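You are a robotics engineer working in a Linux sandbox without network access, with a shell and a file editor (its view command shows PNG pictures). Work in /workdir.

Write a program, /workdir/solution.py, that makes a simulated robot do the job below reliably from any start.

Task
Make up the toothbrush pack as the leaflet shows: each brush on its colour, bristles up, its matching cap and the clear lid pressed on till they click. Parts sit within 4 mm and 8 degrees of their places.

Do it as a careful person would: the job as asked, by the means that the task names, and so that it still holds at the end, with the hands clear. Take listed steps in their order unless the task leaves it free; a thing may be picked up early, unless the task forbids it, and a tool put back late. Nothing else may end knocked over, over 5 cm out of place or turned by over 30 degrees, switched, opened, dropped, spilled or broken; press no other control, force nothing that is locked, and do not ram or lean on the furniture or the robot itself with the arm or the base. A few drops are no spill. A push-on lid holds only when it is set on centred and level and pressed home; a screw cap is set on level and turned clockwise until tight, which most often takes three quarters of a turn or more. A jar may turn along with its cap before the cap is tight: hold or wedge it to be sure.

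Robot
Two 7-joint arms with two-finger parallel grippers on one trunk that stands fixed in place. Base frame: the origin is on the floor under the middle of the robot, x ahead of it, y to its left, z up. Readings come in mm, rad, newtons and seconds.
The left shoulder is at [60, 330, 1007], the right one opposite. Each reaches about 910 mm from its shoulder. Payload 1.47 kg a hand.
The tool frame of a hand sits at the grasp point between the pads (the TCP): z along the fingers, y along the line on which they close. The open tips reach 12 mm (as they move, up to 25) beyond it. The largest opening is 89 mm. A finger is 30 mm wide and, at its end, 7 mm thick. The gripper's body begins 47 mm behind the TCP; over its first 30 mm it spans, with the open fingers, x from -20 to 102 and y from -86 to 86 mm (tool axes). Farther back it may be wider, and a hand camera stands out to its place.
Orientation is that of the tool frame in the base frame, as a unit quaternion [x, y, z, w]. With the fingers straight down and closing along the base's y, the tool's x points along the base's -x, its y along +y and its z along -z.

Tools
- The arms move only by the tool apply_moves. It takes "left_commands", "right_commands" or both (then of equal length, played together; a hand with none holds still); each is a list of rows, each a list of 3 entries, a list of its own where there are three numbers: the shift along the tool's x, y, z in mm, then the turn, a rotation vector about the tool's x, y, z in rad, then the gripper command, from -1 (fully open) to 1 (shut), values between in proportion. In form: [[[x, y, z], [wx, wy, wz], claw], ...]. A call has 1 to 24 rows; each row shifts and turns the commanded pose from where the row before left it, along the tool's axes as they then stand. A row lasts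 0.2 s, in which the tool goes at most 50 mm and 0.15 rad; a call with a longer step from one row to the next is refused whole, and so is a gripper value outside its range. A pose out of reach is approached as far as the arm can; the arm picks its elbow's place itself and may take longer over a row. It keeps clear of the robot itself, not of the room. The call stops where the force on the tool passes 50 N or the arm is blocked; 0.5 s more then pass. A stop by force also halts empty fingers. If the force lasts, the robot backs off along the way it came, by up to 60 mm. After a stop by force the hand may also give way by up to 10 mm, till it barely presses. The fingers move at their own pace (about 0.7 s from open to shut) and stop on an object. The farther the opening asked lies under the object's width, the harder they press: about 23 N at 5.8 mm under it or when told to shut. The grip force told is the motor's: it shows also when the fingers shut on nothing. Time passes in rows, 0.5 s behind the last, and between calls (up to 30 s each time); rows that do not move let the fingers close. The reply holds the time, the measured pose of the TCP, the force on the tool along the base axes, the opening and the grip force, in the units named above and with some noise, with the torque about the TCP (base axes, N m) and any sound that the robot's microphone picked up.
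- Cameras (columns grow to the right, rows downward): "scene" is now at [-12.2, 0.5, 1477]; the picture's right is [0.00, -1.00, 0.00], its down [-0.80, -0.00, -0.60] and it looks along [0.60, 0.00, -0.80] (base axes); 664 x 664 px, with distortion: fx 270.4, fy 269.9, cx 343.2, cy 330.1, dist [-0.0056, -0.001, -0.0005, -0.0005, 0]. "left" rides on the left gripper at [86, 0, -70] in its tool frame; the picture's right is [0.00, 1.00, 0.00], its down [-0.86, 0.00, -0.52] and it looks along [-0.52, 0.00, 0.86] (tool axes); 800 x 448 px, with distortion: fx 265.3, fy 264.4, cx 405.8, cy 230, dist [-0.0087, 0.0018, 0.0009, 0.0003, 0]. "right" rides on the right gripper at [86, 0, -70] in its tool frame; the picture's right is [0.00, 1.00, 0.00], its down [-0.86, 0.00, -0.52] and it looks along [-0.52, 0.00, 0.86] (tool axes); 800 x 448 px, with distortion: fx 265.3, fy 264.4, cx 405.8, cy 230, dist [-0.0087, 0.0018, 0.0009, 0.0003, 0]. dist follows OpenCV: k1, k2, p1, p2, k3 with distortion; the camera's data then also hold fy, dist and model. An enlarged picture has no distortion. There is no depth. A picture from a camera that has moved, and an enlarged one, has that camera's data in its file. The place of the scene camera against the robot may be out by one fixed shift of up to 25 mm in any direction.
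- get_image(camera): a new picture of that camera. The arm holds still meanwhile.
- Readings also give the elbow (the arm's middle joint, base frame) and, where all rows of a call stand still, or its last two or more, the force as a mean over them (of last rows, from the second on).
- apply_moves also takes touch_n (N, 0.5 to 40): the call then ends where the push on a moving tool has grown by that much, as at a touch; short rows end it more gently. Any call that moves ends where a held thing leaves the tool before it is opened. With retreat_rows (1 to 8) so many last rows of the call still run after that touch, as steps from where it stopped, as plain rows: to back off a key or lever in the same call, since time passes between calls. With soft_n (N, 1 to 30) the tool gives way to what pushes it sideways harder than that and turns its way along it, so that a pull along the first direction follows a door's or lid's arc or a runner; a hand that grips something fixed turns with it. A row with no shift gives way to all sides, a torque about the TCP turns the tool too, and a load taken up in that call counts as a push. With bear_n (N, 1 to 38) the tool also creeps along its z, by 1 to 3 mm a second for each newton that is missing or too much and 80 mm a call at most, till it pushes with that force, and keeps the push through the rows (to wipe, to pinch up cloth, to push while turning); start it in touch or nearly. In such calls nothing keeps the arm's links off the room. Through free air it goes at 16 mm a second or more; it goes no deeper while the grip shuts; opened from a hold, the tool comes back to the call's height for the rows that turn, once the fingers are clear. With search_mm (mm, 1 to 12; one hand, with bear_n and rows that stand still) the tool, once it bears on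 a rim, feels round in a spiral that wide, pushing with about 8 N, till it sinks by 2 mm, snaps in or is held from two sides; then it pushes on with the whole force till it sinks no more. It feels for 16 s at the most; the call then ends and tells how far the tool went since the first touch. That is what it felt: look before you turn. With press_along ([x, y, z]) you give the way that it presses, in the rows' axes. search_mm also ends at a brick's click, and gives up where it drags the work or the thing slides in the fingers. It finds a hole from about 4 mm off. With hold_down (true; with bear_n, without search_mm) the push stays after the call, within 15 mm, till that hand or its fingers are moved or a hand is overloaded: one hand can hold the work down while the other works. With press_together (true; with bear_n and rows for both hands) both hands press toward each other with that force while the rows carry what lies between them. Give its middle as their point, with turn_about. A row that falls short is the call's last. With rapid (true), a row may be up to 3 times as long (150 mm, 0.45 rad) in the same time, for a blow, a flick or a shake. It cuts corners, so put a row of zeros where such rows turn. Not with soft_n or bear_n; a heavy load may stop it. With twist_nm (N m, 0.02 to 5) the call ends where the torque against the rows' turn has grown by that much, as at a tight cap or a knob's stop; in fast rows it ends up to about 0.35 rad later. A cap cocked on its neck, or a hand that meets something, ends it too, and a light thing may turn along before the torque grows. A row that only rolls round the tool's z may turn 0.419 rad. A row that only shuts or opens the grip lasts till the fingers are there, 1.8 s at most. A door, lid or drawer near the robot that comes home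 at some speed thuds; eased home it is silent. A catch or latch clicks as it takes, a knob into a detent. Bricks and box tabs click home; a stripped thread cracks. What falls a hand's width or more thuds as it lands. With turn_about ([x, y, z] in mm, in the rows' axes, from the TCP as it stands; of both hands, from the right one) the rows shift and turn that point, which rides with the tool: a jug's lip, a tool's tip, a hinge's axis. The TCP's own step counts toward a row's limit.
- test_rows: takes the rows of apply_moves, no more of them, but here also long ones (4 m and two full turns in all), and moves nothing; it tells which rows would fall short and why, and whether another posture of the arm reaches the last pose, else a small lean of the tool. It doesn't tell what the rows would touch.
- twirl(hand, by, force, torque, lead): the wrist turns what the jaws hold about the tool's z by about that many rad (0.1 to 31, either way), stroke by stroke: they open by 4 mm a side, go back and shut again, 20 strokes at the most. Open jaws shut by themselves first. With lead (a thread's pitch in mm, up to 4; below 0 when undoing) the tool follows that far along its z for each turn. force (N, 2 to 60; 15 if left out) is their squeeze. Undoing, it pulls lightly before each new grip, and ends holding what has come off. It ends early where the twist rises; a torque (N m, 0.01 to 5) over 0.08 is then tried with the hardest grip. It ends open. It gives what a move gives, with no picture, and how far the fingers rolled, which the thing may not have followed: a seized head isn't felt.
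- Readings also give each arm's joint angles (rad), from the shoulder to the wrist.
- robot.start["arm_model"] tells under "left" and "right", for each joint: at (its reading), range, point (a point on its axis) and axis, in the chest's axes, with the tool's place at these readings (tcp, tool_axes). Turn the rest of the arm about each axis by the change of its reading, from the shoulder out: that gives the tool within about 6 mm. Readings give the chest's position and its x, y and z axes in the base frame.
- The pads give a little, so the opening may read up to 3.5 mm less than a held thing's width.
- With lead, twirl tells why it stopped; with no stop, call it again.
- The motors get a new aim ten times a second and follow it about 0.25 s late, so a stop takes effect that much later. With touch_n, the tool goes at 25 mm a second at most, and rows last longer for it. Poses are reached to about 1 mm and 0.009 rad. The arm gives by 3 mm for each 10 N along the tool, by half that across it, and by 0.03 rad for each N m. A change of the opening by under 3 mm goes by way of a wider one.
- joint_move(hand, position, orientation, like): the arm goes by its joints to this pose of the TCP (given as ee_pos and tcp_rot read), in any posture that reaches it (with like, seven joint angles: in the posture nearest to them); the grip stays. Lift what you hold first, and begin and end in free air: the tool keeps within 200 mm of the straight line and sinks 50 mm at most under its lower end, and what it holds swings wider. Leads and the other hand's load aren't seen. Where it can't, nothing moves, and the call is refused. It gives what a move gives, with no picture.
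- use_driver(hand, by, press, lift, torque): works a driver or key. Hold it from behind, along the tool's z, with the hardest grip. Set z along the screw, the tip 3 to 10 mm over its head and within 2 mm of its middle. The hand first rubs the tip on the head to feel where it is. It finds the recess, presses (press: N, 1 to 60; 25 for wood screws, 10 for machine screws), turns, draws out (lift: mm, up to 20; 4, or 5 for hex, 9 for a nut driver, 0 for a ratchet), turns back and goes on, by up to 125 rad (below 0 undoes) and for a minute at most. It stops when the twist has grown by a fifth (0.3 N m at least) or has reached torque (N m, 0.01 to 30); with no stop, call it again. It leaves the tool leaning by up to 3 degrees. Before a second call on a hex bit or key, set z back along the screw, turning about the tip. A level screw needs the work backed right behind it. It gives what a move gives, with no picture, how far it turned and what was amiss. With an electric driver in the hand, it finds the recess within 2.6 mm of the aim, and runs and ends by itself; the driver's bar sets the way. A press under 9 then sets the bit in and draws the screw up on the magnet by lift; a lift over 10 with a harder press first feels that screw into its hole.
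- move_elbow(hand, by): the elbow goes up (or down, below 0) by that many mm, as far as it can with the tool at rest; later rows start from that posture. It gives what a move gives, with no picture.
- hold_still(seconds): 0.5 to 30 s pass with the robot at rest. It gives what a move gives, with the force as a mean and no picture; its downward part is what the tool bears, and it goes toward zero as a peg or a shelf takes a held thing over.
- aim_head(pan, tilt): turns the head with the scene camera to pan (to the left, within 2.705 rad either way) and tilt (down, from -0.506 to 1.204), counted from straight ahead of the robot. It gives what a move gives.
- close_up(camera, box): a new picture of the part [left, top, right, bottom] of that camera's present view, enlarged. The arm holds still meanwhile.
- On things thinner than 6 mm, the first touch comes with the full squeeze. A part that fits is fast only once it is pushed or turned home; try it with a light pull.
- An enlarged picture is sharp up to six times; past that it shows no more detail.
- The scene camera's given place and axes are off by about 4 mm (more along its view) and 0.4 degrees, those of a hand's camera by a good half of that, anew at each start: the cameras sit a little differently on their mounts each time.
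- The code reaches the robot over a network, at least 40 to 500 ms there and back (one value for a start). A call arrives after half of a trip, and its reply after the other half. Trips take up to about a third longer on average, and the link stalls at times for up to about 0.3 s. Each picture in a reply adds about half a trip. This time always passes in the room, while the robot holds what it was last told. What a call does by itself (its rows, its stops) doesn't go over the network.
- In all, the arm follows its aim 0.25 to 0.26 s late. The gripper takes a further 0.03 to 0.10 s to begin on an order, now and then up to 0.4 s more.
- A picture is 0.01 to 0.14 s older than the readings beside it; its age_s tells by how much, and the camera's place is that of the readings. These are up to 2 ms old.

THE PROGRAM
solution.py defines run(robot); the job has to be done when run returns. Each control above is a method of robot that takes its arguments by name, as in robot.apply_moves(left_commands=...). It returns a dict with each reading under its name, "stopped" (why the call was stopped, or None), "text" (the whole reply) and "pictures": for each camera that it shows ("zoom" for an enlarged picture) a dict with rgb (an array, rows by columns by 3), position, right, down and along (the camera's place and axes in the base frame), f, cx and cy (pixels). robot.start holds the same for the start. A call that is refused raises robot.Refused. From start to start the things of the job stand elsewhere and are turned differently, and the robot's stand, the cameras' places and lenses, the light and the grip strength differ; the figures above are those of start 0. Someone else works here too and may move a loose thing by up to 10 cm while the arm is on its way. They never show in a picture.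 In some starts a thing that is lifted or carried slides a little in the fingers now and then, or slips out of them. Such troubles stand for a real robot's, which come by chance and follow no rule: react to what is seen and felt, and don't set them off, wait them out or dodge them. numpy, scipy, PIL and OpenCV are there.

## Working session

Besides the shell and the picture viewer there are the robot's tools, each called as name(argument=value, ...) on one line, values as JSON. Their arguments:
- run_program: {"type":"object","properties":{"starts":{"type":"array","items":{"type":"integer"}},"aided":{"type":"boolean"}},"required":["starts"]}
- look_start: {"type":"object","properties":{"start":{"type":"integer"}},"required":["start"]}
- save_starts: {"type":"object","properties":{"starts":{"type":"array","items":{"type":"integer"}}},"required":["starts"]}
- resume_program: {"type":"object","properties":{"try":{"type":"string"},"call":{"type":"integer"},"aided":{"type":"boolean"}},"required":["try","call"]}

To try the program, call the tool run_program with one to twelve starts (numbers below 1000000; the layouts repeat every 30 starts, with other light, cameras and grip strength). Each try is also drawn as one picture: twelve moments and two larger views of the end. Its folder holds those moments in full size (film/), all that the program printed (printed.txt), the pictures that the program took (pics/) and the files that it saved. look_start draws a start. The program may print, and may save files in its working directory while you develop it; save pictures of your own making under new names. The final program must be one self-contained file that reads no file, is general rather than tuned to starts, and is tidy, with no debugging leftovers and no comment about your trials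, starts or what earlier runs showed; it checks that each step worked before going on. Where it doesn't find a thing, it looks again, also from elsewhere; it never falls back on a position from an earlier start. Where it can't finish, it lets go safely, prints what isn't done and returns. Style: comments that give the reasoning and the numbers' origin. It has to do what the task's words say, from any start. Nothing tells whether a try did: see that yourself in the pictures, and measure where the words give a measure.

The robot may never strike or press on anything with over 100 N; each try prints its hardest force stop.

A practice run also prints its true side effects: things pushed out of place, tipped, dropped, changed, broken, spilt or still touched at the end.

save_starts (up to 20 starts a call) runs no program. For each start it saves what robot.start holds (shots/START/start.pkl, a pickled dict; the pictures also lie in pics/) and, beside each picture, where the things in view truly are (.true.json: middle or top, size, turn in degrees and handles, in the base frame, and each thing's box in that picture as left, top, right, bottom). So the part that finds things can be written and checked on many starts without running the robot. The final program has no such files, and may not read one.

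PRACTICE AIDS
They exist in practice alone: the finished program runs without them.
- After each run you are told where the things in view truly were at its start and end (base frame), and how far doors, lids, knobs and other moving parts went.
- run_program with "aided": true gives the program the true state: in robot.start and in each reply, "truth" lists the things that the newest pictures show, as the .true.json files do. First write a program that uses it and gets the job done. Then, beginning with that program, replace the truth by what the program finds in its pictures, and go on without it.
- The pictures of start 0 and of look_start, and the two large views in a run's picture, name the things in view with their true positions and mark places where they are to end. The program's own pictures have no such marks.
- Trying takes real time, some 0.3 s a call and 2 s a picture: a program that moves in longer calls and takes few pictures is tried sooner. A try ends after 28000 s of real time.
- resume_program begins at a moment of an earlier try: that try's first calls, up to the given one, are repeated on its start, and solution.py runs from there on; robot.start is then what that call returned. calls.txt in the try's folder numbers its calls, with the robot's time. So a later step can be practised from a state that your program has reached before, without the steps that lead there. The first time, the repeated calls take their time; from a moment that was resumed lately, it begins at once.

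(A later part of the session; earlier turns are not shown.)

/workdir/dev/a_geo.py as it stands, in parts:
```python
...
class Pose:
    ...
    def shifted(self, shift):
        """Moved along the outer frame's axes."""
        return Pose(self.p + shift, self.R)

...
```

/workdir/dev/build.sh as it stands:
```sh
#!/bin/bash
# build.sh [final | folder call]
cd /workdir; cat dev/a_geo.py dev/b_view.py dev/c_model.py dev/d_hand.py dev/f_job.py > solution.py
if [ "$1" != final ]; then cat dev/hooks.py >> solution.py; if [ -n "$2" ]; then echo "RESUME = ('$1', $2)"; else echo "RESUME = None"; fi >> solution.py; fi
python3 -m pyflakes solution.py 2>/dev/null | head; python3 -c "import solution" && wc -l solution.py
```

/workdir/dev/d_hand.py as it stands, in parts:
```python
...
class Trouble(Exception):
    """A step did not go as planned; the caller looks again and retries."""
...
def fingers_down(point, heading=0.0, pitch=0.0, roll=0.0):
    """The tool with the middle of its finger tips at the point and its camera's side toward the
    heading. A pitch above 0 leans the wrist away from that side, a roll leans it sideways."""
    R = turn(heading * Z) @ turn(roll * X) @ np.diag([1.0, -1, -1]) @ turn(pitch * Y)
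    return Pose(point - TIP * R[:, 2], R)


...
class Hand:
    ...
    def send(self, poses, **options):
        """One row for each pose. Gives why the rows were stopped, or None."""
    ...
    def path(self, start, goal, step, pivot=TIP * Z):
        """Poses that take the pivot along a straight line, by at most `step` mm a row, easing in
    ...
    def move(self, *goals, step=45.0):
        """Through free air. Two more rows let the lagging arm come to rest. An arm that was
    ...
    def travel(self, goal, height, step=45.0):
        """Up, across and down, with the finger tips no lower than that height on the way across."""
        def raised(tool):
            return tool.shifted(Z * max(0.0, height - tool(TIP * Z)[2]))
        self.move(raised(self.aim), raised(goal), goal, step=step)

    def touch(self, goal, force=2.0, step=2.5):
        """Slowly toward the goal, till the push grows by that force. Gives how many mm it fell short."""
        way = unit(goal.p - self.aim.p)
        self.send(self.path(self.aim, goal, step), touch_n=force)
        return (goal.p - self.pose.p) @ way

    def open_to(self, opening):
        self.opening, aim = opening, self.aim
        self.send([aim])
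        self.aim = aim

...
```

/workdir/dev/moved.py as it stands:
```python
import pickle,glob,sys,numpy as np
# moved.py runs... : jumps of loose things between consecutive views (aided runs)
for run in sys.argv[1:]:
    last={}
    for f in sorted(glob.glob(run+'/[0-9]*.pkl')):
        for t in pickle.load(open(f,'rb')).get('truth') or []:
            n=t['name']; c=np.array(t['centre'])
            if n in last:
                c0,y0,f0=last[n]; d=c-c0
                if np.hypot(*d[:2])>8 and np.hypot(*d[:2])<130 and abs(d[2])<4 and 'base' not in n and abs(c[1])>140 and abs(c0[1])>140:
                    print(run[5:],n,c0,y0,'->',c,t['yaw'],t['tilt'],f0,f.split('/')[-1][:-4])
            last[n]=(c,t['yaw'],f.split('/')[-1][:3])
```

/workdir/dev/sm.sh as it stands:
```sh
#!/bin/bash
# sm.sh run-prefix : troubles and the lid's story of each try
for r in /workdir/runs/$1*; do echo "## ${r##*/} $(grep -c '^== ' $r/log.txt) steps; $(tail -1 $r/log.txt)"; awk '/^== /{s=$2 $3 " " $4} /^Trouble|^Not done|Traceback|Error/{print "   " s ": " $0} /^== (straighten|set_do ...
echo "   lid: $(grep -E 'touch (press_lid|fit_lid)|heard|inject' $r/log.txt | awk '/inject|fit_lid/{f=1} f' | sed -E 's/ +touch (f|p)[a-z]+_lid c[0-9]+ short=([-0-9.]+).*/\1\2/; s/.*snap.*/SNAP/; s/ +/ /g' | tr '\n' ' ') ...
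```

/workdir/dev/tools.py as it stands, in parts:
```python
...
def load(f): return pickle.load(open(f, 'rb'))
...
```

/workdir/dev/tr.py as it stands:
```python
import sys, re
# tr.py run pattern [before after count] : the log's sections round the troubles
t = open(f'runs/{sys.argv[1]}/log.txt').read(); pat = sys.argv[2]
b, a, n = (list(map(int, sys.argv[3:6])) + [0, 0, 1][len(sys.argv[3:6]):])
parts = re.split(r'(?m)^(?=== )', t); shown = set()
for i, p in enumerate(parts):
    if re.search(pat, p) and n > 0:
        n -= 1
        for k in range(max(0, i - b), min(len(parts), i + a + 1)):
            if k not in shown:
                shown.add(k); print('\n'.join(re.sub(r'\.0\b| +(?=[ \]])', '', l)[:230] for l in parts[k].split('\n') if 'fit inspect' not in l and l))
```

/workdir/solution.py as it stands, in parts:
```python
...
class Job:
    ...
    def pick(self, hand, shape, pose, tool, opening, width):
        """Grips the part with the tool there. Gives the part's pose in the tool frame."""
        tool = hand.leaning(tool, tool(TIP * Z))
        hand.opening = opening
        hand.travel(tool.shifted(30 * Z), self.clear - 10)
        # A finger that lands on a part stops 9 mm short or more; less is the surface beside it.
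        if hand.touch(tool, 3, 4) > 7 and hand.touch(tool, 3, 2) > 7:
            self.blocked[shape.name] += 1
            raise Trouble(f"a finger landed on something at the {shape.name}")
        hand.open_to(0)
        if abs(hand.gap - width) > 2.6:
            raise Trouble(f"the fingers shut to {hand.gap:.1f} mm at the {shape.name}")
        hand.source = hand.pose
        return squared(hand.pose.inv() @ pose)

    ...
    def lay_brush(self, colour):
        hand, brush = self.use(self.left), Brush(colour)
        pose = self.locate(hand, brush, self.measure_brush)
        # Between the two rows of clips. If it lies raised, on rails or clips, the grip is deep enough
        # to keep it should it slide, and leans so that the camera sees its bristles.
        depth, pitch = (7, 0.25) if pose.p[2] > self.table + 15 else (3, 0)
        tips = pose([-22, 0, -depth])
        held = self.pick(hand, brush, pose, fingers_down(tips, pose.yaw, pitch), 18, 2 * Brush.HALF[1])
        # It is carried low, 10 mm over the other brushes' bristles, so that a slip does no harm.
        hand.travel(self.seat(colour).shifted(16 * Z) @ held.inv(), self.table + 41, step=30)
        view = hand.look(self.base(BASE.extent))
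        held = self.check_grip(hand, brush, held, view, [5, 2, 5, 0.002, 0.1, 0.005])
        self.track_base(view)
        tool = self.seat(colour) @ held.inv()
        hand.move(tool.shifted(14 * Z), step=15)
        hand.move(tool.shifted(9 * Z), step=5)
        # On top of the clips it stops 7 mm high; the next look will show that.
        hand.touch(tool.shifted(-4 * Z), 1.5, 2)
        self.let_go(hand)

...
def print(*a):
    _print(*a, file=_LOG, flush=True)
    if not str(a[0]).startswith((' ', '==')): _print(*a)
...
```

View /workdir/runs/033_start42/film.png

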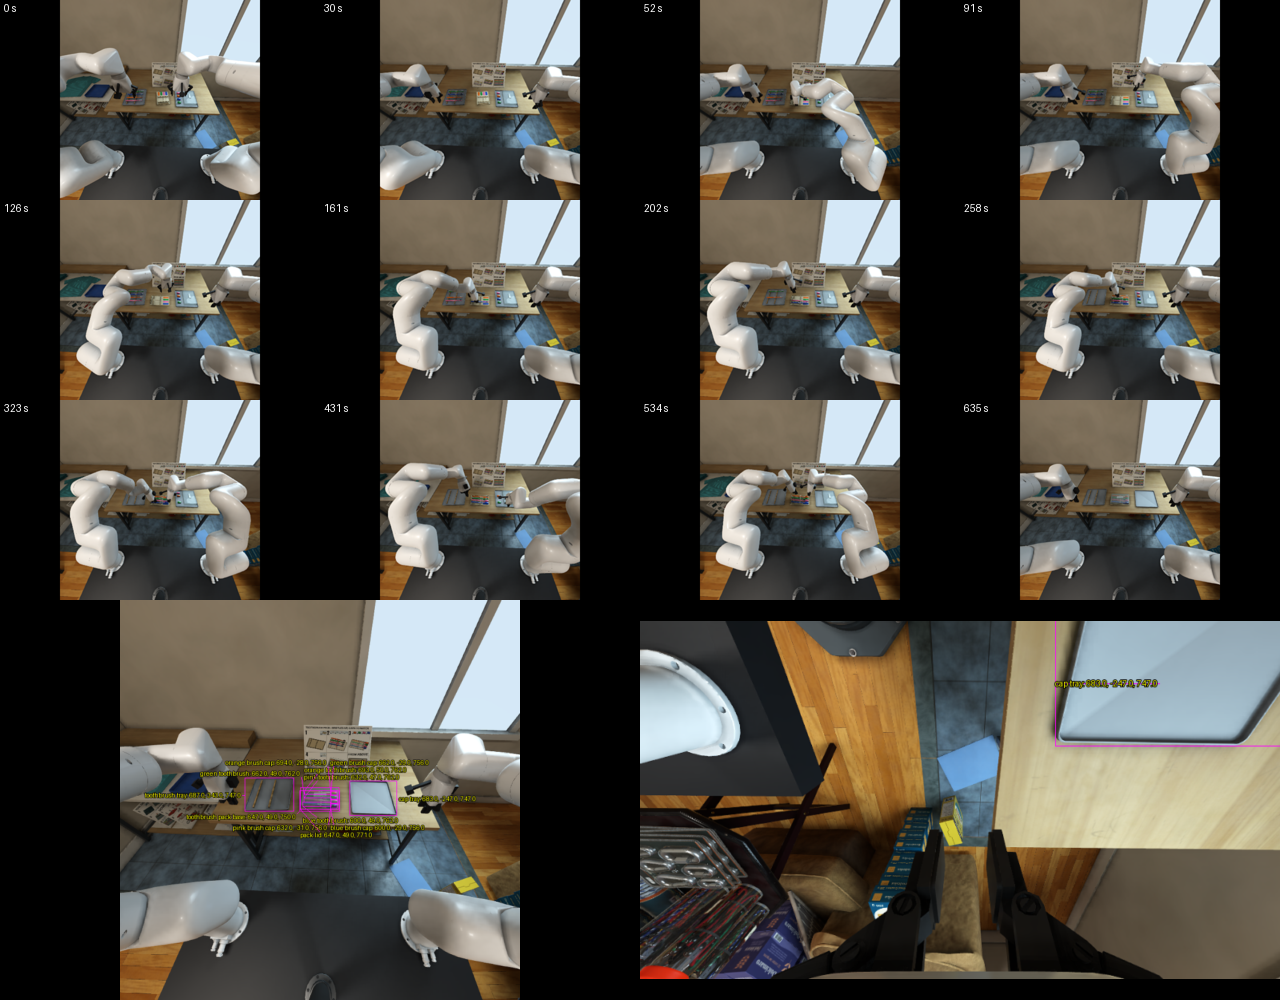

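```bash
cd /workdir; dev/sm.sh 033; grep -h 'shut slide' runs/033*/log.txt | tr '\n' ' '; ls runs/033_start42/film; cat runs/033_start42/printed.txt
```

```text
## 033_start21 16 steps; calls 299 pictures 54 clock 663.3 real 474
   == straighten ['blue'] c223 t=489.4
   lid: f-0.3 f6.8 p0.1 p2.0 p0.9 p-0.1 p-0.6 SNAP p14.3 
## 033_start35 15 steps; calls 314 pictures 59 clock 736.4 real 538
   lid: f0.4 f8.0 p0.2 p2.1 p-0.6 p0.0 p1.3 p0.6 p-0.1 SNAP p-0.7 p15.8 
## 033_start36 16 steps; calls 294 pictures 57 clock 646.1 real 488
   lid: f-0.5 f7.4 p-0.5 p0.3 SNAP p15.0 
## 033_start39 15 steps; calls 289 pictures 53 clock 647.8 real 456
   lid: f0.4 f7.4 p-0.3 p2.6 p-0.1 p-0.3 p1.5 p0.2 p-0.4 p-0.2 SNAP p14.8 
## 033_start40 15 steps; calls 307 pictures 53 clock 657.0 real 456
   lid: f-0.1 f12.0 p-0.2 p1.7 p0.5 p-0.1 p1.7 p0.9 p0.7 p1.9 p0.0 p0.4 p1.7 p-0.0 p-0.4 p0.3 SNAP p14.5 
## 033_start41 15 steps; calls 296 pictures 53 clock 671.5 real 465
   lid: f-0.3 f10.8 p-0.3 p2.0 p0.7 p-0.4 p2.1 p-0.3 p-0.1 p0.4 SNAP p14.5 
## 033_start42 15 steps; calls 287 pictures 53 clock 635.2 real 458
   lid: f0.1 f8.4 p-0.4 SNAP p-0.4 p16.0 
## 033_start43 15 steps; calls 318 pictures 53 clock 743.8 real 496
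   lid: f0.5 f8.2 p-0.1 p2.5 p-0.4 p1.1 p2.3 p-0.6 p0.9 p2.2 p1.0 p-0.6 p0.2 SNAP p15.0 
## 033_start44 15 steps; calls 315 pictures 53 clock 678.4 real 478
   lid: f-0.9 f7.0 p-0.3 p2.3 p-0.5 p0.4 p2.0 p-0.2 p0.5 p2.1 p0.6 p0.5 p1.3 p-0.5 p0.6 p-0.0 SNAP p14.5 
## 033_start45 17 steps; calls 318 pictures 59 clock 690.9 real 496
   == straighten ['pink'] c221 t=464.4
   fit_cap['orange'] c231: Trouble: the fingers shut to 0.0 mm at the orange cap
   lid: f0.4 f6.0 p-0.7 p0.3 SNAP p14.3 
  shut slide_base gap=2.9   shut slide_base gap=2.9   shut slide_base gap=0.0   shut slide_base gap=2.8   shut slide_base gap=2.6   shut slide_base gap=2.9   shut slide_base gap=2.9   shut slide_base gap=2.8   shut slide_base gap=2.9   shut slide_base gap=2.7   shut slide_base gap=2.9 00_0s.png
01_30s.png
02_52s.png
03_91s.png
04_126s.png
05_161s.png
06_202s.png
07_258s.png
08_323s.png
09_431s.png
10_534s.png
11_635s.png
The pack is made up.
calls 287 pictures 53 clock 635.2 real 458
```

```bash
cd /workdir; for s in 42 35 36 45; do python3 dev/tr.py 033_start$s '== press_lid'; echo; done; python3 dev/tr.py 033_start36 '== slide_base' 0 0 2
```

```text
== press_lid [] c276 t=605.7
 touch press_lid c282 short=-0.4 err=[ 0.2 0.2 0.4 0.1 0.1 -0.1] gap=0 F=[-0.2, 0.3, -0.5]
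 ! c283 apply_moves ['heard: snap']
 touch press_lid c283 short=-0.4 err=[ 0.1 0.5 0.4 -0.4 0.1 0.4] gap=0 F=[0.4, 0.9, 0.1]
 touch press_lid c284 short=16 err=[ -0.6 2.4 -15.9 -0.5 -0. -0.1] gap=0 F=[0.6, 0, 0.3]
The pack is made up.
calls 287 pictures 53 clock 635.2 real 458

== press_lid [] c292 t=686.5
 touch press_lid c294 short=0.2 err=[ 0. -0.2 -0.2 -0. 0.2 -0.2] gap=0 F=[0.3, 0.5, -0.2]
 touch press_lid c295 short=2.1 err=[-0.3 -0.6 -2.1 -0. 0.2 -0.2] gap=0 F=[-0.8, -0.4, -0.3]
 touch press_lid c298 short=-0.6 err=[-0.2 0.6 -0.1 0.1 -0.4 -0.2] gap=0 F=[-0.2, -0.7, -1]
 move press_lid c299 err=[ 0.3 -0.1 0.1 -0. 0.2 -0.2] 
 touch press_lid c301 short=0 err=[-0.5 0.2 -0. -0.1 0.1 -0.2] gap=0 F=[-0.1, -0.6, 1]
 touch press_lid c302 short=1.3 err=[-0.9 -0.5 -1.2 0.1 -0.2 0.3] gap=0 F=[0.2, 0.3, 0.4]
 touch press_lid c305 short=0.6 err=[ 0.4 0.6 0.2 -0. 0.2 -0.2] gap=0 F=[1, -0.2, 0.7]
 move press_lid c306 err=[ 0.8 -0.2 0.4 -0.4 0.2 0.3] 
 touch press_lid c308 short=-0.1 err=[-0.1 -0. 0.1 0.2 -0.2 -0.2] gap=0 F=[-0.6, -0.6, 0.5]
 ! c309 apply_moves ['heard: snap']
 touch press_lid c309 short=-0.7 err=[0.5 0.9 0.7 0.1 0.1 0.] gap=0 F=[-0.3, 0.4, 0.8]
 touch press_lid c310 short=15.8 err=[ 1.1 1.2 -15.7 -0.6 -0. 0.] gap=0 F=[0.3, -0.3, 0.3]
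The pack is made up.
calls 314 pictures 59 clock 736.4 real 538

== press_lid [] c287 t=629.9
 touch press_lid c289 short=-0.5 err=[-0.5 0.4 0.5 -0.2 -0.3 0.4] gap=0.1 F=[0, 0.8, 0.1]
 touch press_lid c290 short=0.3 err=[-0.2 0. -0.3 -0.1 0.2 -0.1] gap=0.1 F=[0.2, -0.6, 1]
 ! c291 apply_moves ['heard: snap']
 touch press_lid c291 short=15 err=[ 0.2 1.4 -15. -0.1 0.1 0.] gap=0.1 F=[0.5, -0.5, 0.1]
The pack is made up.
calls 294 pictures 57 clock 646.1 real 488

== press_lid [] c307 t=662
 touch press_lid c313 short=-0.7 err=[-0.1 0.4 0.6 0.2 -0.3 0.2] gap=0 F=[0.6, -0.5, 0.8]
 touch press_lid c314 short=0.3 err=[-0.3 0.1 -0.3 -0.2 0.1 0.2] gap=0 F=[0.4, -0.1, 0.2]
 ! c315 apply_moves ['heard: snap']
 touch press_lid c315 short=14.3 err=[ 0. 1.5 -14.3 -0.6 0. -0.1] gap=0 F=[-0.5, 0, 1.7]
The pack is made up.
calls 318 pictures 59 clock 690.9 real 496

== slide_base [] c10 t=24.2
 touch slide_base c14 short=12.5 err=[ 0.4 0.5 -12.5 -0. -0.3 0.1] gap=23.3 F=[0.4, -0.5, 0.2]
 shut slide_base gap=0
 fit measure_base base v4 s=0.11 d=[-7.4 0.3 -6. 0. 0. 2.3] at [613.5 -51.6 738.] -87.5 [([598, -32, 750], -142, 0)]
 spot base ['v2'] [([663, -67], -145, 0.95)]
 fit measure_base base v5 s=0.05 d=[-11.4 4.9 -4.4 -0. -0. 0.6] at [675.3 -64.4 739.6] -144.4 [([598, -32, 750], -142, 0)]
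 spot base ['v6'] [([597, -29], -142, 0.95)]
 fit measure_base base v7 s=0.92 d=[-2.3 1.8 1.2 0. 0.1 -0.] at [600. -29.4 745.2] -142 [([598, -32, 750], -142, 0)]
== slide_base [] c28 t=66.1
 touch slide_base c30 short=12.4 err=[ 0.6 0.1 -12.4 -0.1 -0.1 0.1] gap=23.3 F=[0.4, -0.6, 0.5]
 shut slide_base gap=2.8
 fit measure_base base v8 s=0.92 d=[-1.1 -1.2 0.9 0. 0.1 0.1] at [611.8 -59.1 744.9] -89.8 [([613, -62, 750], -90, 0)]
```

```bash
cd /workdir; python3 - <<'E'
import sys; sys.path.insert(0,'dev'); from ed import *
sub(J, '''        hand.open_to(0)
        why = hand.send(''', '''        hand.open_to(0)
        if not 1.5 < hand.gap < 4.5:        # the rim is 3 mm thick
            hand.open_to(11)
            raise Trouble("the base's rim is not between the fingers")
        why = hand.send(''')
sub(J, "tips = pose([-22, 0, -depth])", "tips = pose([(-22, -32, -12)[self.blocked[brush.name] % 3], 0, -depth])")
E
cat dev/peek.py; cat dev/a_geo.py dev/b_view.py dev/c_model.py dev/d_hand.py > solution.py; cat >> solution.py <<'E'

def run(robot):
    import pickle
    r = robot.hold_still(seconds=0.5); robot.start.update(r)
    s0 = pickle.load(open('/workdir/shots/12/start.pkl', 'rb'))
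    for k in ('pictures', 'arm_model'): robot.start[k] = s0[k]
    h = Hand(robot, 'right')
    def truth():
        t = robot.get_image(camera='scene')['truth']
        print([(x['name'][-8:], x['centre'], x['tilt']) for x in t if 'tray' not in x['name']])
    truth()
    tool = fingers_down(np.array([647, 49, 786.]), np.pi / 2)
    h.opening = 44; h.travel(tool.shifted(30 * Z), 830); h.touch(tool, 3, 4); h.open_to(0); print(h.gap)
    h.move(h.aim.shifted(15 * Z), step=3); truth()
    h.touch(tool.shifted(-3 * Z), 2, 2); h.open_to(44); h.move(h.aim.shifted(50 * Z))
E
tail -3 runs/033_start42/calls.txt
```

```text
import numpy as np
from PIL import Image
def run(robot):
    ims = []
    for cam, box in (('scene', [260, 200, 440, 380]), ('left', None), ('right', None)):
        r = robot.close_up(camera=cam, box=box) if box else robot.get_image(camera=cam)
        p = r['pictures']['zoom' if box else cam]; ims.append(Image.fromarray(p['rgb']))
        for t in r.get('truth', []):
            if cam == 'right' and ('lid' in t['name'] or 'base' in t['name']): print(t['name'], t['centre'], t['yaw'], t['tilt'], t.get('foot_top_z'))
    r = robot.hold_still(seconds=0.5)
    print({k: r[k] for k in ('left_ee_pos', 'right_ee_pos', 'right_tcp_rot', 'right_finger_gap', 'right_ft_force', 'left_ft_force')})
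    W = Image.new('RGB', (1600, 896)); W.paste(ims[0].resize((800, 800)), (0, 0)); W.paste(ims[1], (800, 0)); W.paste(ims[2], (800, 448)); W.save('peek.png')
285 630.1 s apply_moves
286 634.1 s apply_moves
287 635.2 s joint_move
```

resume_program(try="033_start42", call=287, aided=true)

```text
start 42: the program ran to its end; ended at 653 s after 10 calls; force stops 0; side effects: none; picture: runs/034_start42/film.png
truly, at the start (base frame, mm): toothbrush pack base middle [687.0, 17.0, 750.0], turned 6.0 degrees; blue toothbrush middle [712.0, 346.0, 763.0], turned -176.0 degrees; pink toothbrush middle [612.0, 340.0, 763.0], turned -176.0 degrees; green toothbrush middle [762.0, 349.0, 763.0], turned -176.0 degrees; orange toothbrush middle [662.0, 343.0, 763.0], turned -176.0 degrees; blue brush cap middle [658.0, -167.0, 754.0], turned 180.0 degrees; pink brush cap middle [758.0, -167.0, 754.0], turned 180.0 degrees; green brush cap middle [608.0, -167.0, 754.0], turned 180.0 degrees; orange brush cap middle [708.0, -167.0, 754.0], turned 180.0 degrees; pack lid middle [683.0, -284.0, 769.0], turned 0.0 degrees; cap tray middle [683.0, -247.0, 747.0], turned -90.0 degrees
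truly, at the end (base frame, mm): toothbrush pack base middle [647.0, 49.0, 750.0], turned -90.0 degrees; blue toothbrush middle [600.0, 49.0, 762.0], turned 179.0 degrees; pink toothbrush middle [631.0, 47.0, 762.0], turned 180.0 degrees; green toothbrush middle [662.0, 48.0, 762.0], turned 179.0 degrees; orange toothbrush middle [693.0, 49.0, 762.0], turned 180.0 degrees; blue brush cap middle [599.0, -29.0, 756.0], turned 179.0 degrees; pink brush cap middle [630.0, -31.0, 756.0], turned 180.0 degrees; green brush cap middle [661.0, -29.0, 756.0], turned 179.0 degrees; orange brush cap middle [692.0, -29.0, 756.0], turned 180.0 degrees; pack lid middle [646.0, 48.0, 771.0], turned 90.0 degrees; cap tray middle [683.0, -247.0, 747.0], turned -90.0 degrees; toothbrush tray middle [687.0, 343.0, 747.0], turned -86.0 degrees; toothbrush pack leaflet middle [975.0, -44.0, 873.0], turned -89.0 degrees
[('ack base', [647.0, 49.0, 750.0], 0), ('othbrush', [600.0, 49.0, 762.0], 96), ('othbrush', [632.0, 47.0, 762.0], 95), ('othbrush', [662.0, 49.0, 762.0], 96), ('othbrush', [693.0, 50.0, 762.0], 96), ('rush cap', [600.0, -29.0, 756.0], 96), ('rush cap', [632.0, -31.0, 756.0], 95), ('rush cap', [662.0, -29.0, 756.0], 96), ('rush cap', [694.0, -28.0, 756.0], 96), ('pack lid', [647.0, 49.0, 771.0], 0)]
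22.3
[('ack base', [645.0, 48.0, 765.0], 0), ('othbrush', [598.0, 48.0, 777.0], 96), ('othbrush', [629.0, 46.0, 777.0], 95), ('othbrush', [660.0, 48.0, 777.0], 96), ('othbrush', [691.0, 48.0, 777.0], 96), ('rush cap', [598.0, -30.0, 771.0], 96), ('rush cap', [630.0, -32.0, 771.0], 95), ('rush cap', [660.0, -30.0, 771.0], 96), ('rush cap', [691.0, -29.0, 771.0], 96), ('pack lid', [645.0, 48.0, 786.0], 0), (' leaflet', [975.0, -44.0, 873.0], 0)]
```

```bash
cd /workdir; dev/build.sh
```

```text
1359 solution.py
```

run_program(starts=[46,47,48,49,50,51,52,53,54,55,56,57], aided=true)

```text
start 46: the program ran to its end; ended at 700 s after 304 calls; force stops 0; side effects: none; picture: runs/035_start46/film.png
truly, at the start (base frame, mm): toothbrush pack base middle [701.0, -20.0, 750.0], turned -85.0 degrees; blue toothbrush middle [710.0, 250.0, 763.0], turned 168.0 degrees; pink toothbrush middle [613.0, 271.0, 763.0], turned 168.0 degrees; green toothbrush middle [759.0, 240.0, 763.0], turned 168.0 degrees; orange toothbrush middle [661.0, 261.0, 763.0], turned 168.0 degrees; blue brush cap middle [658.0, -217.0, 754.0], turned 180.0 degrees; pink brush cap middle [758.0, -217.0, 754.0], turned 180.0 degrees; green brush cap middle [608.0, -217.0, 754.0], turned 180.0 degrees; orange brush cap middle [708.0, -217.0, 754.0], turned 180.0 degrees; pack lid middle [683.0, -334.0, 769.0], turned 0.0 degrees; cap tray middle [683.0, -297.0, 747.0], turned -90.0 degrees
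truly, at the end (base frame, mm): toothbrush pack base middle [640.0, -20.0, 750.0], turned -91.0 degrees; blue toothbrush middle [594.0, -19.0, 762.0], turned 179.0 degrees; pink toothbrush middle [625.0, -19.0, 762.0], turned 179.0 degrees; green toothbrush middle [656.0, -20.0, 762.0], turned 179.0 degrees; orange toothbrush middle [687.0, -19.0, 762.0], turned 179.0 degrees; blue brush cap middle [593.0, -97.0, 756.0], turned 179.0 degrees; pink brush cap middle [624.0, -97.0, 756.0], turned 179.0 degrees; green brush cap middle [654.0, -98.0, 756.0], turned 179.0 degrees; orange brush cap middle [685.0, -97.0, 756.0], turned 179.0 degrees; pack lid middle [640.0, -20.0, 769.0], turned 89.0 degrees; cap tray middle [683.0, -297.0, 747.0], turned -90.0 degrees; toothbrush tray middle [686.0, 254.0, 747.0], turned -102.0 degrees
Trouble: the fingers shut to 0.0 mm at the orange cap
The pack is made up.
calls 304 pictures 58 clock 699.9 real 849

start 47: the program ran to its end; ended at 666 s after 303 calls; force stops 0; side effects: none; picture: runs/035_start47/film.png
truly, at the start (base frame, mm): toothbrush pack base middle [694.0, -50.0, 750.0], turned 114.0 degrees; blue toothbrush middle [728.0, 229.0, 763.0], turned -179.0 degrees; pink toothbrush middle [628.0, 228.0, 763.0], turned -179.0 degrees; green toothbrush middle [778.0, 230.0, 763.0], turned -179.0 degrees; orange toothbrush middle [678.0, 229.0, 763.0], turned -179.0 degrees; blue brush cap middle [708.0, -267.0, 754.0], turned 180.0 degrees; pink brush cap middle [808.0, -267.0, 754.0], turned 180.0 degrees; green brush cap middle [658.0, -267.0, 754.0], turned 180.0 degrees; orange brush cap middle [758.0, -267.0, 754.0], turned 180.0 degrees; pack lid middle [733.0, -384.0,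 769.0], turned 0.0 degrees
truly, at the end (base frame, mm): toothbrush pack base middle [622.0, -62.0, 750.0], turned -91.0 degrees; blue toothbrush middle [575.0, -61.0, 762.0], turned 179.0 degrees; pink toothbrush middle [606.0, -61.0, 762.0], turned 179.0 degrees; green toothbrush middle [637.0, -61.0, 762.0], turned 179.0 degrees; orange toothbrush middle [668.0, -62.0, 762.0], turned 179.0 degrees; blue brush cap middle [574.0, -139.0, 756.0], turned 179.0 degrees; pink brush cap middle [605.0, -138.0, 756.0], turned 180.0 degrees; green brush cap middle [636.0, -139.0, 756.0], turned 179.0 degrees; orange brush cap middle [667.0, -139.0, 756.0], turned 179.0 degrees; pack lid middle [622.0, -62.0, 769.0], turned 89.0 degrees; cap tray middle [733.0, -347.0, 747.0], turned -90.0 degrees; toothbrush tray middle [704.0, 228.0, 747.0], turned -89.0 degrees
The pack is made up.
calls 303 pictures 53 clock 665.9 real 774

start 48: the program ran to its end; ended at 713 s after 327 calls; force stops 0; side effects: none; picture: runs/035_start48/film.png
truly, at the start (base frame, mm): toothbrush pack base middle [694.0, -30.0, 750.0], turned 71.0 degrees; blue toothbrush middle [719.0, 286.0, 763.0], turned 169.0 degrees; pink toothbrush middle [620.0, 305.0, 763.0], turned 169.0 degrees; green toothbrush middle [768.0, 277.0, 763.0], turned 169.0 degrees; orange toothbrush middle [669.0, 296.0, 763.0], turned 169.0 degrees; blue brush cap middle [658.0, -217.0, 754.0], turned 180.0 degrees; pink brush cap middle [758.0, -217.0, 754.0], turned 180.0 degrees; green brush cap middle [608.0, -217.0, 754.0], turned 180.0 degrees; orange brush cap middle [708.0, -217.0, 754.0], turned 180.0 degrees; pack lid middle [683.0, -334.0, 769.0], turned 0.0 degrees
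truly, at the end (base frame, mm): toothbrush pack base middle [645.0, -10.0, 750.0], turned -91.0 degrees; blue toothbrush middle [598.0, -10.0, 762.0], turned 179.0 degrees; pink toothbrush middle [630.0, -10.0, 762.0], turned 180.0 degrees; green toothbrush middle [660.0, -9.0, 762.0], turned 180.0 degrees; orange toothbrush middle [691.0, -9.0, 762.0], turned 180.0 degrees; blue brush cap middle [597.0, -88.0, 756.0], turned 179.0 degrees; pink brush cap middle [629.0, -87.0, 756.0], turned 180.0 degrees; green brush cap middle [659.0, -87.0, 756.0], turned 180.0 degrees; orange brush cap middle [691.0, -87.0, 756.0], turned 180.0 degrees; pack lid middle [645.0, -10.0, 769.0], turned 89.0 degrees; cap tray middle [683.0, -297.0, 747.0], turned -90.0 degrees; toothbrush tray middle [694.0, 290.0, 747.0], turned -101.0 degrees
Trouble: the fingers shut to 0.3 mm at the orange cap
The pack is made up.
calls 327 pictures 58 clock 713.1 real 888

start 49: the program ran to its end; ended at 780 s after 304 calls; force stops 0; side effects: none; picture: runs/035_start49/film.png
truly, at the start (base frame, mm): toothbrush pack base middle [637.0, -19.0, 750.0], turned -180.0 degrees; blue toothbrush middle [706.0, 295.0, 763.0], turned 166.0 degrees; pink toothbrush middle [609.0, 319.0, 763.0], turned 166.0 degrees; green toothbrush middle [754.0, 282.0, 763.0], turned 166.0 degrees; orange toothbrush middle [657.0, 307.0, 763.0], turned 166.0 degrees; blue brush cap middle [658.0, -217.0, 754.0], turned 180.0 degrees; pink brush cap middle [758.0, -217.0, 754.0], turned 180.0 degrees; green brush cap middle [608.0, -217.0, 754.0], turned 180.0 degrees; orange brush cap middle [708.0, -217.0, 754.0], turned 180.0 degrees; pack lid middle [683.0, -334.0, 769.0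], turned 0.0 degrees
truly, at the end (base frame, mm): toothbrush pack base middle [647.0, 2.0, 750.0], turned -90.0 degrees; blue toothbrush middle [600.0, 1.0, 762.0], turned -180.0 degrees; pink toothbrush middle [631.0, 2.0, 762.0], turned -180.0 degrees; green toothbrush middle [662.0, 2.0, 762.0], turned -180.0 degrees; orange toothbrush middle [693.0, 2.0, 762.0], turned -180.0 degrees; blue brush cap middle [600.0, -77.0, 756.0], turned -180.0 degrees; pink brush cap middle [631.0, -76.0, 756.0], turned -180.0 degrees; green brush cap middle [662.0, -76.0, 756.0], turned -180.0 degrees; orange brush cap middle [693.0, -75.0, 756.0], turned -180.0 degrees; pack lid middle [647.0, 2.0, 769.0], turned 90.0 degrees; toothbrush tray middle [681.0, 299.0, 747.0], turned -104.0 degrees; cap tray middle [683.0, -297.0, 747.0], turned -90.0 degrees
The pack is made up.
calls 304 pictures 53 clock 780.1 real 897

start 50: the program ran to its end; ended at 795 s after 304 calls; force stops 0; side effects: none; picture: runs/035_start50/film.png
truly, at the start (base frame, mm): toothbrush pack base middle [657.0, 31.0, 750.0], turned 30.0 degrees; blue toothbrush middle [684.0, 321.0, 763.0], turned -167.0 degrees; pink toothbrush middle [586.0, 299.0, 763.0], turned -167.0 degrees; green toothbrush middle [732.0, 333.0, 763.0], turned -167.0 degrees; orange toothbrush middle [635.0, 310.0, 763.0], turned -167.0 degrees; blue brush cap middle [658.0, -167.0, 754.0], turned 180.0 degrees; pink brush cap middle [758.0, -167.0, 754.0], turned 180.0 degrees; green brush cap middle [608.0, -167.0, 754.0], turned 180.0 degrees; orange brush cap middle [708.0, -167.0, 754.0], turned 180.0 degrees; pack lid middle [683.0, -284.0, 769.0], turned 0.0 degrees
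truly, at the end (base frame, mm): toothbrush pack base middle [649.0, 28.0, 750.0], turned -90.0 degrees; blue toothbrush middle [602.0, 28.0, 762.0], turned -180.0 degrees; pink toothbrush middle [633.0, 29.0, 762.0], turned -180.0 degrees; green toothbrush middle [664.0, 28.0, 762.0], turned -180.0 degrees; orange toothbrush middle [695.0, 29.0, 762.0], turned -180.0 degrees; blue brush cap middle [603.0, -50.0, 756.0], turned -180.0 degrees; pink brush cap middle [633.0, -49.0, 756.0], turned -180.0 degrees; green brush cap middle [665.0, -49.0, 756.0], turned -180.0 degrees; orange brush cap middle [696.0, -49.0, 756.0], turned -180.0 degrees; pack lid middle [649.0, 28.0, 769.0], turned 90.0 degrees; toothbrush tray middle [660.0, 314.0, 747.0], turned -77.0 degrees; cap tray middle [683.0, -247.0, 747.0], turned -90.0 degrees
The pack is made up.
calls 304 pictures 53 clock 794.6 real 881

start 51: the program ran to its end; ended at 652 s after 297 calls; force stops 0; side effects: none; picture: runs/035_start51/film.png
truly, at the start (base frame, mm): toothbrush pack base middle [601.0, -40.0, 750.0], turned 78.0 degrees; blue toothbrush middle [683.0, 250.0, 763.0], turned -174.0 degrees; pink toothbrush middle [583.0, 240.0, 763.0], turned -174.0 degrees; green toothbrush middle [733.0, 255.0, 763.0], turned -174.0 degrees; orange toothbrush middle [633.0, 245.0, 763.0], turned -174.0 degrees; blue brush cap middle [658.0, -217.0, 754.0], turned 180.0 degrees; pink brush cap middle [758.0, -217.0, 754.0], turned 180.0 degrees; green brush cap middle [608.0, -217.0, 754.0], turned 180.0 degrees; orange brush cap middle [708.0, -217.0, 754.0], turned 180.0 degrees; pack lid middle [683.0, -334.0, 769.0], turned 0.0 degrees; cap tray middle [683.0, -297.0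, 747.0], turned -90.0 degrees; toothbrush tray middle [658.0, 246.0, 747.0], turned -84.0 degrees
truly, at the end (base frame, mm): toothbrush pack base middle [641.0, -25.0, 750.0], turned -90.0 degrees; blue toothbrush middle [594.0, -26.0, 762.0], turned 180.0 degrees; pink toothbrush middle [625.0, -24.0, 762.0], turned 180.0 degrees; green toothbrush middle [656.0, -25.0, 762.0], turned 180.0 degrees; orange toothbrush middle [687.0, -26.0, 762.0], turned 180.0 degrees; blue brush cap middle [594.0, -103.0, 756.0], turned 180.0 degrees; pink brush cap middle [625.0, -102.0, 756.0], turned 180.0 degrees; green brush cap middle [656.0, -103.0, 756.0], turned 180.0 degrees; orange brush cap middle [687.0, -103.0, 756.0], turned 180.0 degrees; pack lid middle [641.0, -25.0, 769.0], turned 90.0 degrees; toothbrush tray middle [658.0, 246.0, 747.0], turned -84.0 degrees; cap tray middle [683.0, -297.0, 747.0], turned -90.0 degrees
The pack is made up.
calls 297 pictures 53 clock 651.9 real 759

start 52: the program ran to its end; ended at 660 s after 293 calls; force stops 0; side effects: none; picture: runs/035_start52/film.png
truly, at the start (base frame, mm): toothbrush pack base middle [691.0, -15.0, 750.0], turned -18.0 degrees; blue toothbrush middle [689.0, 297.0, 763.0], turned -170.0 degrees; pink toothbrush middle [590.0, 281.0, 763.0], turned -170.0 degrees; green toothbrush middle [738.0, 305.0, 763.0], turned -170.0 degrees; orange toothbrush middle [640.0, 289.0, 763.0], turned -170.0 degrees; blue brush cap middle [658.0, -217.0, 754.0], turned 180.0 degrees; pink brush cap middle [758.0, -217.0, 754.0], turned 180.0 degrees; green brush cap middle [608.0, -217.0, 754.0], turned 180.0 degrees; orange brush cap middle [708.0, -217.0, 754.0], turned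 180.0 degrees; pack lid middle [683.0, -334.0, 769.0], turned 0.0 degrees; cap tray middle [683.0, -297.0, 747.0], turned -90.0 degrees
truly, at the end (base frame, mm): toothbrush pack base middle [649.0, -5.0, 750.0], turned -90.0 degrees; blue toothbrush middle [602.0, -6.0, 762.0], turned 180.0 degrees; pink toothbrush middle [633.0, -5.0, 762.0], turned 180.0 degrees; green toothbrush middle [664.0, -4.0, 762.0], turned 180.0 degrees; orange toothbrush middle [696.0, -4.0, 762.0], turned 180.0 degrees; blue brush cap middle [602.0, -84.0, 756.0], turned 180.0 degrees; pink brush cap middle [633.0, -83.0, 756.0], turned 180.0 degrees; green brush cap middle [664.0, -82.0, 756.0], turned 180.0 degrees; orange brush cap middle [696.0, -81.0, 756.0], turned 180.0 degrees; pack lid middle [650.0, -5.0, 771.0], turned 90.0 degrees; toothbrush tray middle [665.0, 291.0, 747.0], turned -80.0 degrees; cap tray middle [683.0, -297.0, 747.0], turned -90.0 degrees
The pack is made up.
calls 293 pictures 53 clock 659.4 real 788

start 53: the program ran to its end; ended at 657 s after 305 calls; force stops 0; side effects: none; picture: runs/035_start53/film.png
truly, at the start (base frame, mm): toothbrush pack base middle [687.0, 28.0, 750.0], turned -175.0 degrees; blue toothbrush middle [753.0, 347.0, 763.0], turned -178.0 degrees; pink toothbrush middle [653.0, 344.0, 763.0], turned -178.0 degrees; green toothbrush middle [803.0, 349.0, 763.0], turned -178.0 degrees; orange toothbrush middle [703.0, 346.0, 763.0], turned -178.0 degrees; blue brush cap middle [708.0, -167.0, 754.0], turned 180.0 degrees; pink brush cap middle [808.0, -167.0, 754.0], turned 180.0 degrees; green brush cap middle [658.0, -167.0, 754.0], turned 180.0 degrees; orange brush cap middle [758.0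, -167.0, 754.0], turned 180.0 degrees; pack lid middle [733.0, -284.0, 769.0], turned 0.0 degrees; toothbrush tray middle [728.0, 345.0, 747.0], turned -88.0 degrees
truly, at the end (base frame, mm): toothbrush pack base middle [650.0, 49.0, 750.0], turned -91.0 degrees; blue toothbrush middle [604.0, 49.0, 762.0], turned 178.0 degrees; pink toothbrush middle [634.0, 49.0, 762.0], turned 179.0 degrees; green toothbrush middle [665.0, 48.0, 762.0], turned 180.0 degrees; orange toothbrush middle [696.0, 49.0, 762.0], turned 179.0 degrees; blue brush cap middle [602.0, -29.0, 756.0], turned 179.0 degrees; pink brush cap middle [633.0, -29.0, 756.0], turned 179.0 degrees; green brush cap middle [665.0, -30.0, 756.0], turned 180.0 degrees; orange brush cap middle [695.0, -28.0, 756.0], turned 179.0 degrees; pack lid middle [650.0, 49.0, 769.0], turned 89.0 degrees; toothbrush tray middle [728.0, 345.0, 747.0], turned -88.0 degrees; cap tray middle [733.0, -247.0, 747.0], turned -90.0 degrees
The pack is made up.
calls 305 pictures 53 clock 657.4 real 758

start 54: the program ran to its end; ended at 663 s after 278 calls; force stops 0; side effects: none; picture: runs/035_start54/film.png
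truly, at the start (base frame, mm): toothbrush pack base middle [665.0, -45.0, 750.0], turned -15.0 degrees; blue toothbrush middle [724.0, 258.0, 763.0], turned 179.0 degrees; pink toothbrush middle [625.0, 260.0, 763.0], turned 179.0 degrees; green toothbrush middle [774.0, 257.0, 763.0], turned 179.0 degrees; orange toothbrush middle [675.0, 259.0, 763.0], turned 179.0 degrees; blue brush cap middle [658.0, -217.0, 754.0], turned 180.0 degrees; pink brush cap middle [758.0, -217.0, 754.0], turned 180.0 degrees; green brush cap middle [608.0, -217.0, 754.0], turned 180.0 degrees; orange brush cap middle [708.0, -217.0, 754.0], turned 180.0 degrees; pack lid middle [683.0, -334.0, 769.0], turned 0.0 degrees; cap tray middle [683.0, -297.0, 747.0], turned -90.0 degrees; toothbrush tray middle [699.0, 257.0, 747.0], turned -91.0 degrees
truly, at the end (base frame, mm): toothbrush pack base middle [640.0, -20.0, 750.0], turned -90.0 degrees; blue toothbrush middle [593.0, -20.0, 762.0], turned -180.0 degrees; pink toothbrush middle [624.0, -19.0, 762.0], turned 180.0 degrees; green toothbrush middle [655.0, -20.0, 762.0], turned 180.0 degrees; orange toothbrush middle [686.0, -20.0, 762.0], turned 180.0 degrees; blue brush cap middle [593.0, -98.0, 756.0], turned -180.0 degrees; pink brush cap middle [624.0, -97.0, 756.0], turned 180.0 degrees; green brush cap middle [655.0, -97.0, 756.0], turned 180.0 degrees; orange brush cap middle [686.0, -97.0, 756.0], turned 180.0 degrees; pack lid middle [640.0, -20.0, 771.0], turned 90.0 degrees; cap tray middle [683.0, -297.0, 747.0], turned -90.0 degrees; toothbrush tray middle [699.0, 257.0, 747.0], turned -91.0 degrees
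The pack is made up.
calls 278 pictures 53 clock 662.9 real 791

start 55: the program ran to its end; ended at 681 s after 286 calls; force stops 0; side effects: none; picture: runs/035_start55/film.png
truly, at the start (base frame, mm): toothbrush pack base middle [653.0, -68.0, 750.0], turned 7.0 degrees; blue toothbrush middle [715.0, 196.0, 763.0], turned 179.0 degrees; pink toothbrush middle [615.0, 199.0, 763.0], turned 179.0 degrees; green toothbrush middle [765.0, 195.0, 763.0], turned 179.0 degrees; orange toothbrush middle [665.0, 198.0, 763.0], turned 179.0 degrees; blue brush cap middle [658.0, -317.0, 754.0], turned 180.0 degrees; pink brush cap middle [758.0, -317.0, 754.0], turned 180.0 degrees; green brush cap middle [608.0, -317.0, 754.0], turned 180.0 degrees; orange brush cap middle [708.0, -317.0, 754.0], turned 180.0 degrees; pack lid middle [683.0, -434.0, 769.0], turned 0.0 degrees; blue tray middle [763.0, 683.0, 755.0], turned -90.0 degrees
truly, at the end (base frame, mm): toothbrush pack base middle [602.0, -107.0, 750.0], turned -90.0 degrees; blue toothbrush middle [555.0, -106.0, 762.0], turned 179.0 degrees; pink toothbrush middle [586.0, -106.0, 762.0], turned 180.0 degrees; green toothbrush middle [617.0, -106.0, 762.0], turned 179.0 degrees; orange toothbrush middle [648.0, -107.0, 762.0], turned 180.0 degrees; blue brush cap middle [554.0, -184.0, 756.0], turned 179.0 degrees; pink brush cap middle [586.0, -184.0, 756.0], turned 180.0 degrees; green brush cap middle [616.0, -184.0, 756.0], turned 179.0 degrees; orange brush cap middle [647.0, -184.0, 756.0], turned 180.0 degrees; pack lid middle [602.0, -107.0, 771.0], turned 90.0 degrees; cap tray middle [683.0, -397.0, 747.0], turned -90.0 degrees; toothbrush tray middle [690.0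, 195.0, 747.0], turned -91.0 degrees
The pack is made up.
calls 286 pictures 53 clock 681.1 real 800

start 56: the program ran to its end; ended at 730 s after 306 calls; force stops 0; side effects: none; picture: runs/035_start56/film.png
truly, at the start (base frame, mm): toothbrush pack base middle [638.0, 90.0, 750.0], turned 112.0 degrees; blue toothbrush middle [725.0, 375.0, 763.0], turned 167.0 degrees; pink toothbrush middle [628.0, 398.0, 763.0], turned 167.0 degrees; green toothbrush middle [774.0, 364.0, 763.0], turned 167.0 degrees; orange toothbrush middle [676.0, 387.0, 763.0], turned 167.0 degrees; blue brush cap middle [658.0, -117.0, 754.0], turned -180.0 degrees; pink brush cap middle [758.0, -117.0, 754.0], turned 180.0 degrees; green brush cap middle [608.0, -117.0, 754.0], turned 180.0 degrees; orange brush cap middle [708.0, -117.0, 754.0], turned 180.0 degrees; pack lid middle [683.0, -234.0, 769.0], turned 0.0 degrees; toothbrush tray middle [700.0, 379.0, 747.0], turned -103.0 degrees
truly, at the end (base frame, mm): toothbrush pack base middle [646.0, 87.0, 750.0], turned -90.0 degrees; blue toothbrush middle [600.0, 87.0, 762.0], turned 180.0 degrees; pink toothbrush middle [631.0, 87.0, 762.0], turned -180.0 degrees; green toothbrush middle [662.0, 88.0, 762.0], turned 180.0 degrees; orange toothbrush middle [693.0, 87.0, 762.0], turned -180.0 degrees; blue brush cap middle [599.0, 10.0, 756.0], turned 180.0 degrees; pink brush cap middle [631.0, 10.0, 756.0], turned -180.0 degrees; green brush cap middle [662.0, 10.0, 756.0], turned 180.0 degrees; orange brush cap middle [693.0, 9.0, 756.0], turned -180.0 degrees; pack lid middle [646.0, 87.0, 769.0], turned 90.0 degrees; toothbrush tray middle [700.0, 379.0, 747.0], turned -103.0 degrees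; cap tray middle [683.0, -197.0, 747.0], turned -90.0 degrees
The pack is made up.
calls 306 pictures 53 clock 729.7 real 846

start 57: the program ran to its end; ended at 616 s after 282 calls; force stops 0; side effects: none; picture: runs/035_start57/film.png
truly, at the start (base frame, mm): toothbrush pack base middle [690.0, -21.0, 750.0], turned 33.0 degrees; blue toothbrush middle [705.0, 278.0, 763.0], turned 170.0 degrees; pink toothbrush middle [607.0, 295.0, 763.0], turned 170.0 degrees; green toothbrush middle [754.0, 270.0, 763.0], turned 170.0 degrees; orange toothbrush middle [656.0, 287.0, 763.0], turned 170.0 degrees; blue brush cap middle [658.0, -217.0, 754.0], turned 180.0 degrees; pink brush cap middle [758.0, -217.0, 754.0], turned 180.0 degrees; green brush cap middle [608.0, -217.0, 754.0], turned 180.0 degrees; orange brush cap middle [708.0, -217.0, 754.0], turned 180.0 degrees; pack lid middle [683.0, -334.0, 769.0], turned 0.0 degrees
truly, at the end (base frame, mm): toothbrush pack base middle [648.0, -4.0, 750.0], turned -90.0 degrees; blue toothbrush middle [601.0, -3.0, 762.0], turned 180.0 degrees; pink toothbrush middle [632.0, -4.0, 762.0], turned 180.0 degrees; green toothbrush middle [663.0, -4.0, 762.0], turned 180.0 degrees; orange toothbrush middle [694.0, -4.0, 762.0], turned 180.0 degrees; blue brush cap middle [601.0, -81.0, 756.0], turned 180.0 degrees; pink brush cap middle [632.0, -81.0, 756.0], turned 180.0 degrees; green brush cap middle [663.0, -82.0, 756.0], turned 180.0 degrees; orange brush cap middle [694.0, -82.0, 756.0], turned 180.0 degrees; pack lid middle [648.0, -4.0, 769.0], turned 90.0 degrees; cap tray middle [683.0, -297.0, 747.0], turned -90.0 degrees; toothbrush tray middle [680.0, 281.0, 747.0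], turned -100.0 degrees
The pack is made up.
calls 282 pictures 53 clock 616.4 real 714
```

```bash
cd /workdir; dev/sm.sh 035 | cut -c1-170; python3 dev/moved.py runs/033* runs/035*; grep -h -E '^  ! ' runs/03[35]*/log.txt | grep -v snap | cut -c1-200 | head; echo; for r in runs/03[35]*; do grep -c 'touch fit_cap' $r/log.txt; done | tr '\n' ' '; echo; grep -h '  cal' runs/03[35]*/log.txt | sed -E 's/.*\[([^]]*)\]$/\1/' | tr ' ' '\n' | grep . | sort | uniq -c
```

```text
## 035_start46 16 steps; calls 304 pictures 58 clock 699.9 real 849
   fit_cap['orange'] c221: Trouble: the fingers shut to 0.0 mm at the orange cap
   lid: f-0.8 f7.0 p-0.1 p0.5 SNAP p14.7 
## 035_start47 15 steps; calls 303 pictures 53 clock 665.9 real 774
   lid: f-0.7 f12.8 p-1.1 p1.8 p0.2 p0.4 p1.3 p0.4 p0.3 p0.4 SNAP p14.6 
## 035_start48 16 steps; calls 327 pictures 58 clock 713.1 real 888
   fit_cap['orange'] c220: Trouble: the fingers shut to 0.3 mm at the orange cap
   lid: f4.6 f16.2 f3.5 f18.1 p0.4 p2.0 p-0.1 p-0.1 p2.2 p-0.5 p-0.3 p2.2 p0.1 p0.4 p-0.4 SNAP p14.8 
## 035_start49 15 steps; calls 304 pictures 53 clock 780.1 real 897
   lid: f-0.6 f7.0 p0.8 p2.2 p-0.5 p0.5 p2.3 p0.3 p0.4 p2.1 p-0.2 p-0.2 p0.2 SNAP p14.7 
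## 035_start50 15 steps; calls 304 pictures 53 clock 794.6 real 881
   lid: f-0.1 f7.3 p-1.3 p4.5 p1.5 p1.6 p4.3 p-0.1 p-0.2 p0.3 SNAP p14.5 
## 035_start51 15 steps; calls 297 pictures 53 clock 651.9 real 759
   lid: f0.0 f7.7 p-0.6 p1.1 p-0.5 p0.3 p1.2 p0.0 p0.1 p0.2 SNAP p14.5 
## 035_start52 15 steps; calls 293 pictures 53 clock 659.4 real 788
   lid: f-0.1 f7.4 p0.6 p1.8 p0.3 p-0.3 p0.6 SNAP p15.5 
## 035_start53 15 steps; calls 305 pictures 53 clock 657.4 real 758
   lid: f-0.5 f5.0 p-0.2 p1.8 p-0.0 p-0.1 p1.8 p0.3 p-0.3 p1.5 p1.0 p0.1 p0.2 SNAP p14.5 
## 035_start54 15 steps; calls 278 pictures 53 clock 662.9 real 791
   lid: f0.1 f7.0 p-0.8 SNAP p0.1 p16.0 
## 035_start55 15 steps; calls 286 pictures 53 clock 681.1 real 800
   lid: f-0.7 f2.9 p-0.8 p-0.1 SNAP p16.2 
## 035_start56 15 steps; calls 306 pictures 53 clock 729.7 real 846
   lid: f0.4 f12.8 p0.7 p1.8 p-1.0 p-0.3 p1.9 p0.3 p-0.2 p2.0 p-0.3 p0.3 p0.3 SNAP p14.6 
## 035_start57 15 steps; calls 282 pictures 53 clock 616.4 real 714
   lid: f-0.9 f3.1 p-0.3 p0.0 SNAP p15.1 
035_start46 orange brush cap [ 708. -217.  754.] 180.0 -> [ 645. -226.  754.] 147.0 90 048 049_l_measure_base
035_start48 orange brush cap [ 708. -217.  754.] 180.0 -> [ 653. -224.  754.] -164.0 90 048 049_l_measure_base
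  ! c259 apply_moves None ['left hand out of reach, approached as far as the arm can: row 15 (row 15: the arm is stretched; short by 2.0 mm and 0.052 rad)']
  ! c252 apply_moves None ['left hand out of reach, approached as far as the arm can: row 15 (row 15: the arm is stretched; short by 3.0 mm and 0.105 rad)']
  ! c254 apply_moves None ['left hand out of reach, approached as far as the arm can: row 14 (row 14: the arm is stretched; short by 2.0 mm and 0.052 rad)']
  ! c257 apply_moves None ['left hand out of reach, approached as far as the arm can: row 14 (row 14: the arm is stretched; short by 2.0 mm and 0.052 rad)']

12 12 12 12 12 12 12 12 12 12 12 12 12 12 12 12 12 12 12 12 12 12 
     18 0.
    150 0.1
      8 0.2
```

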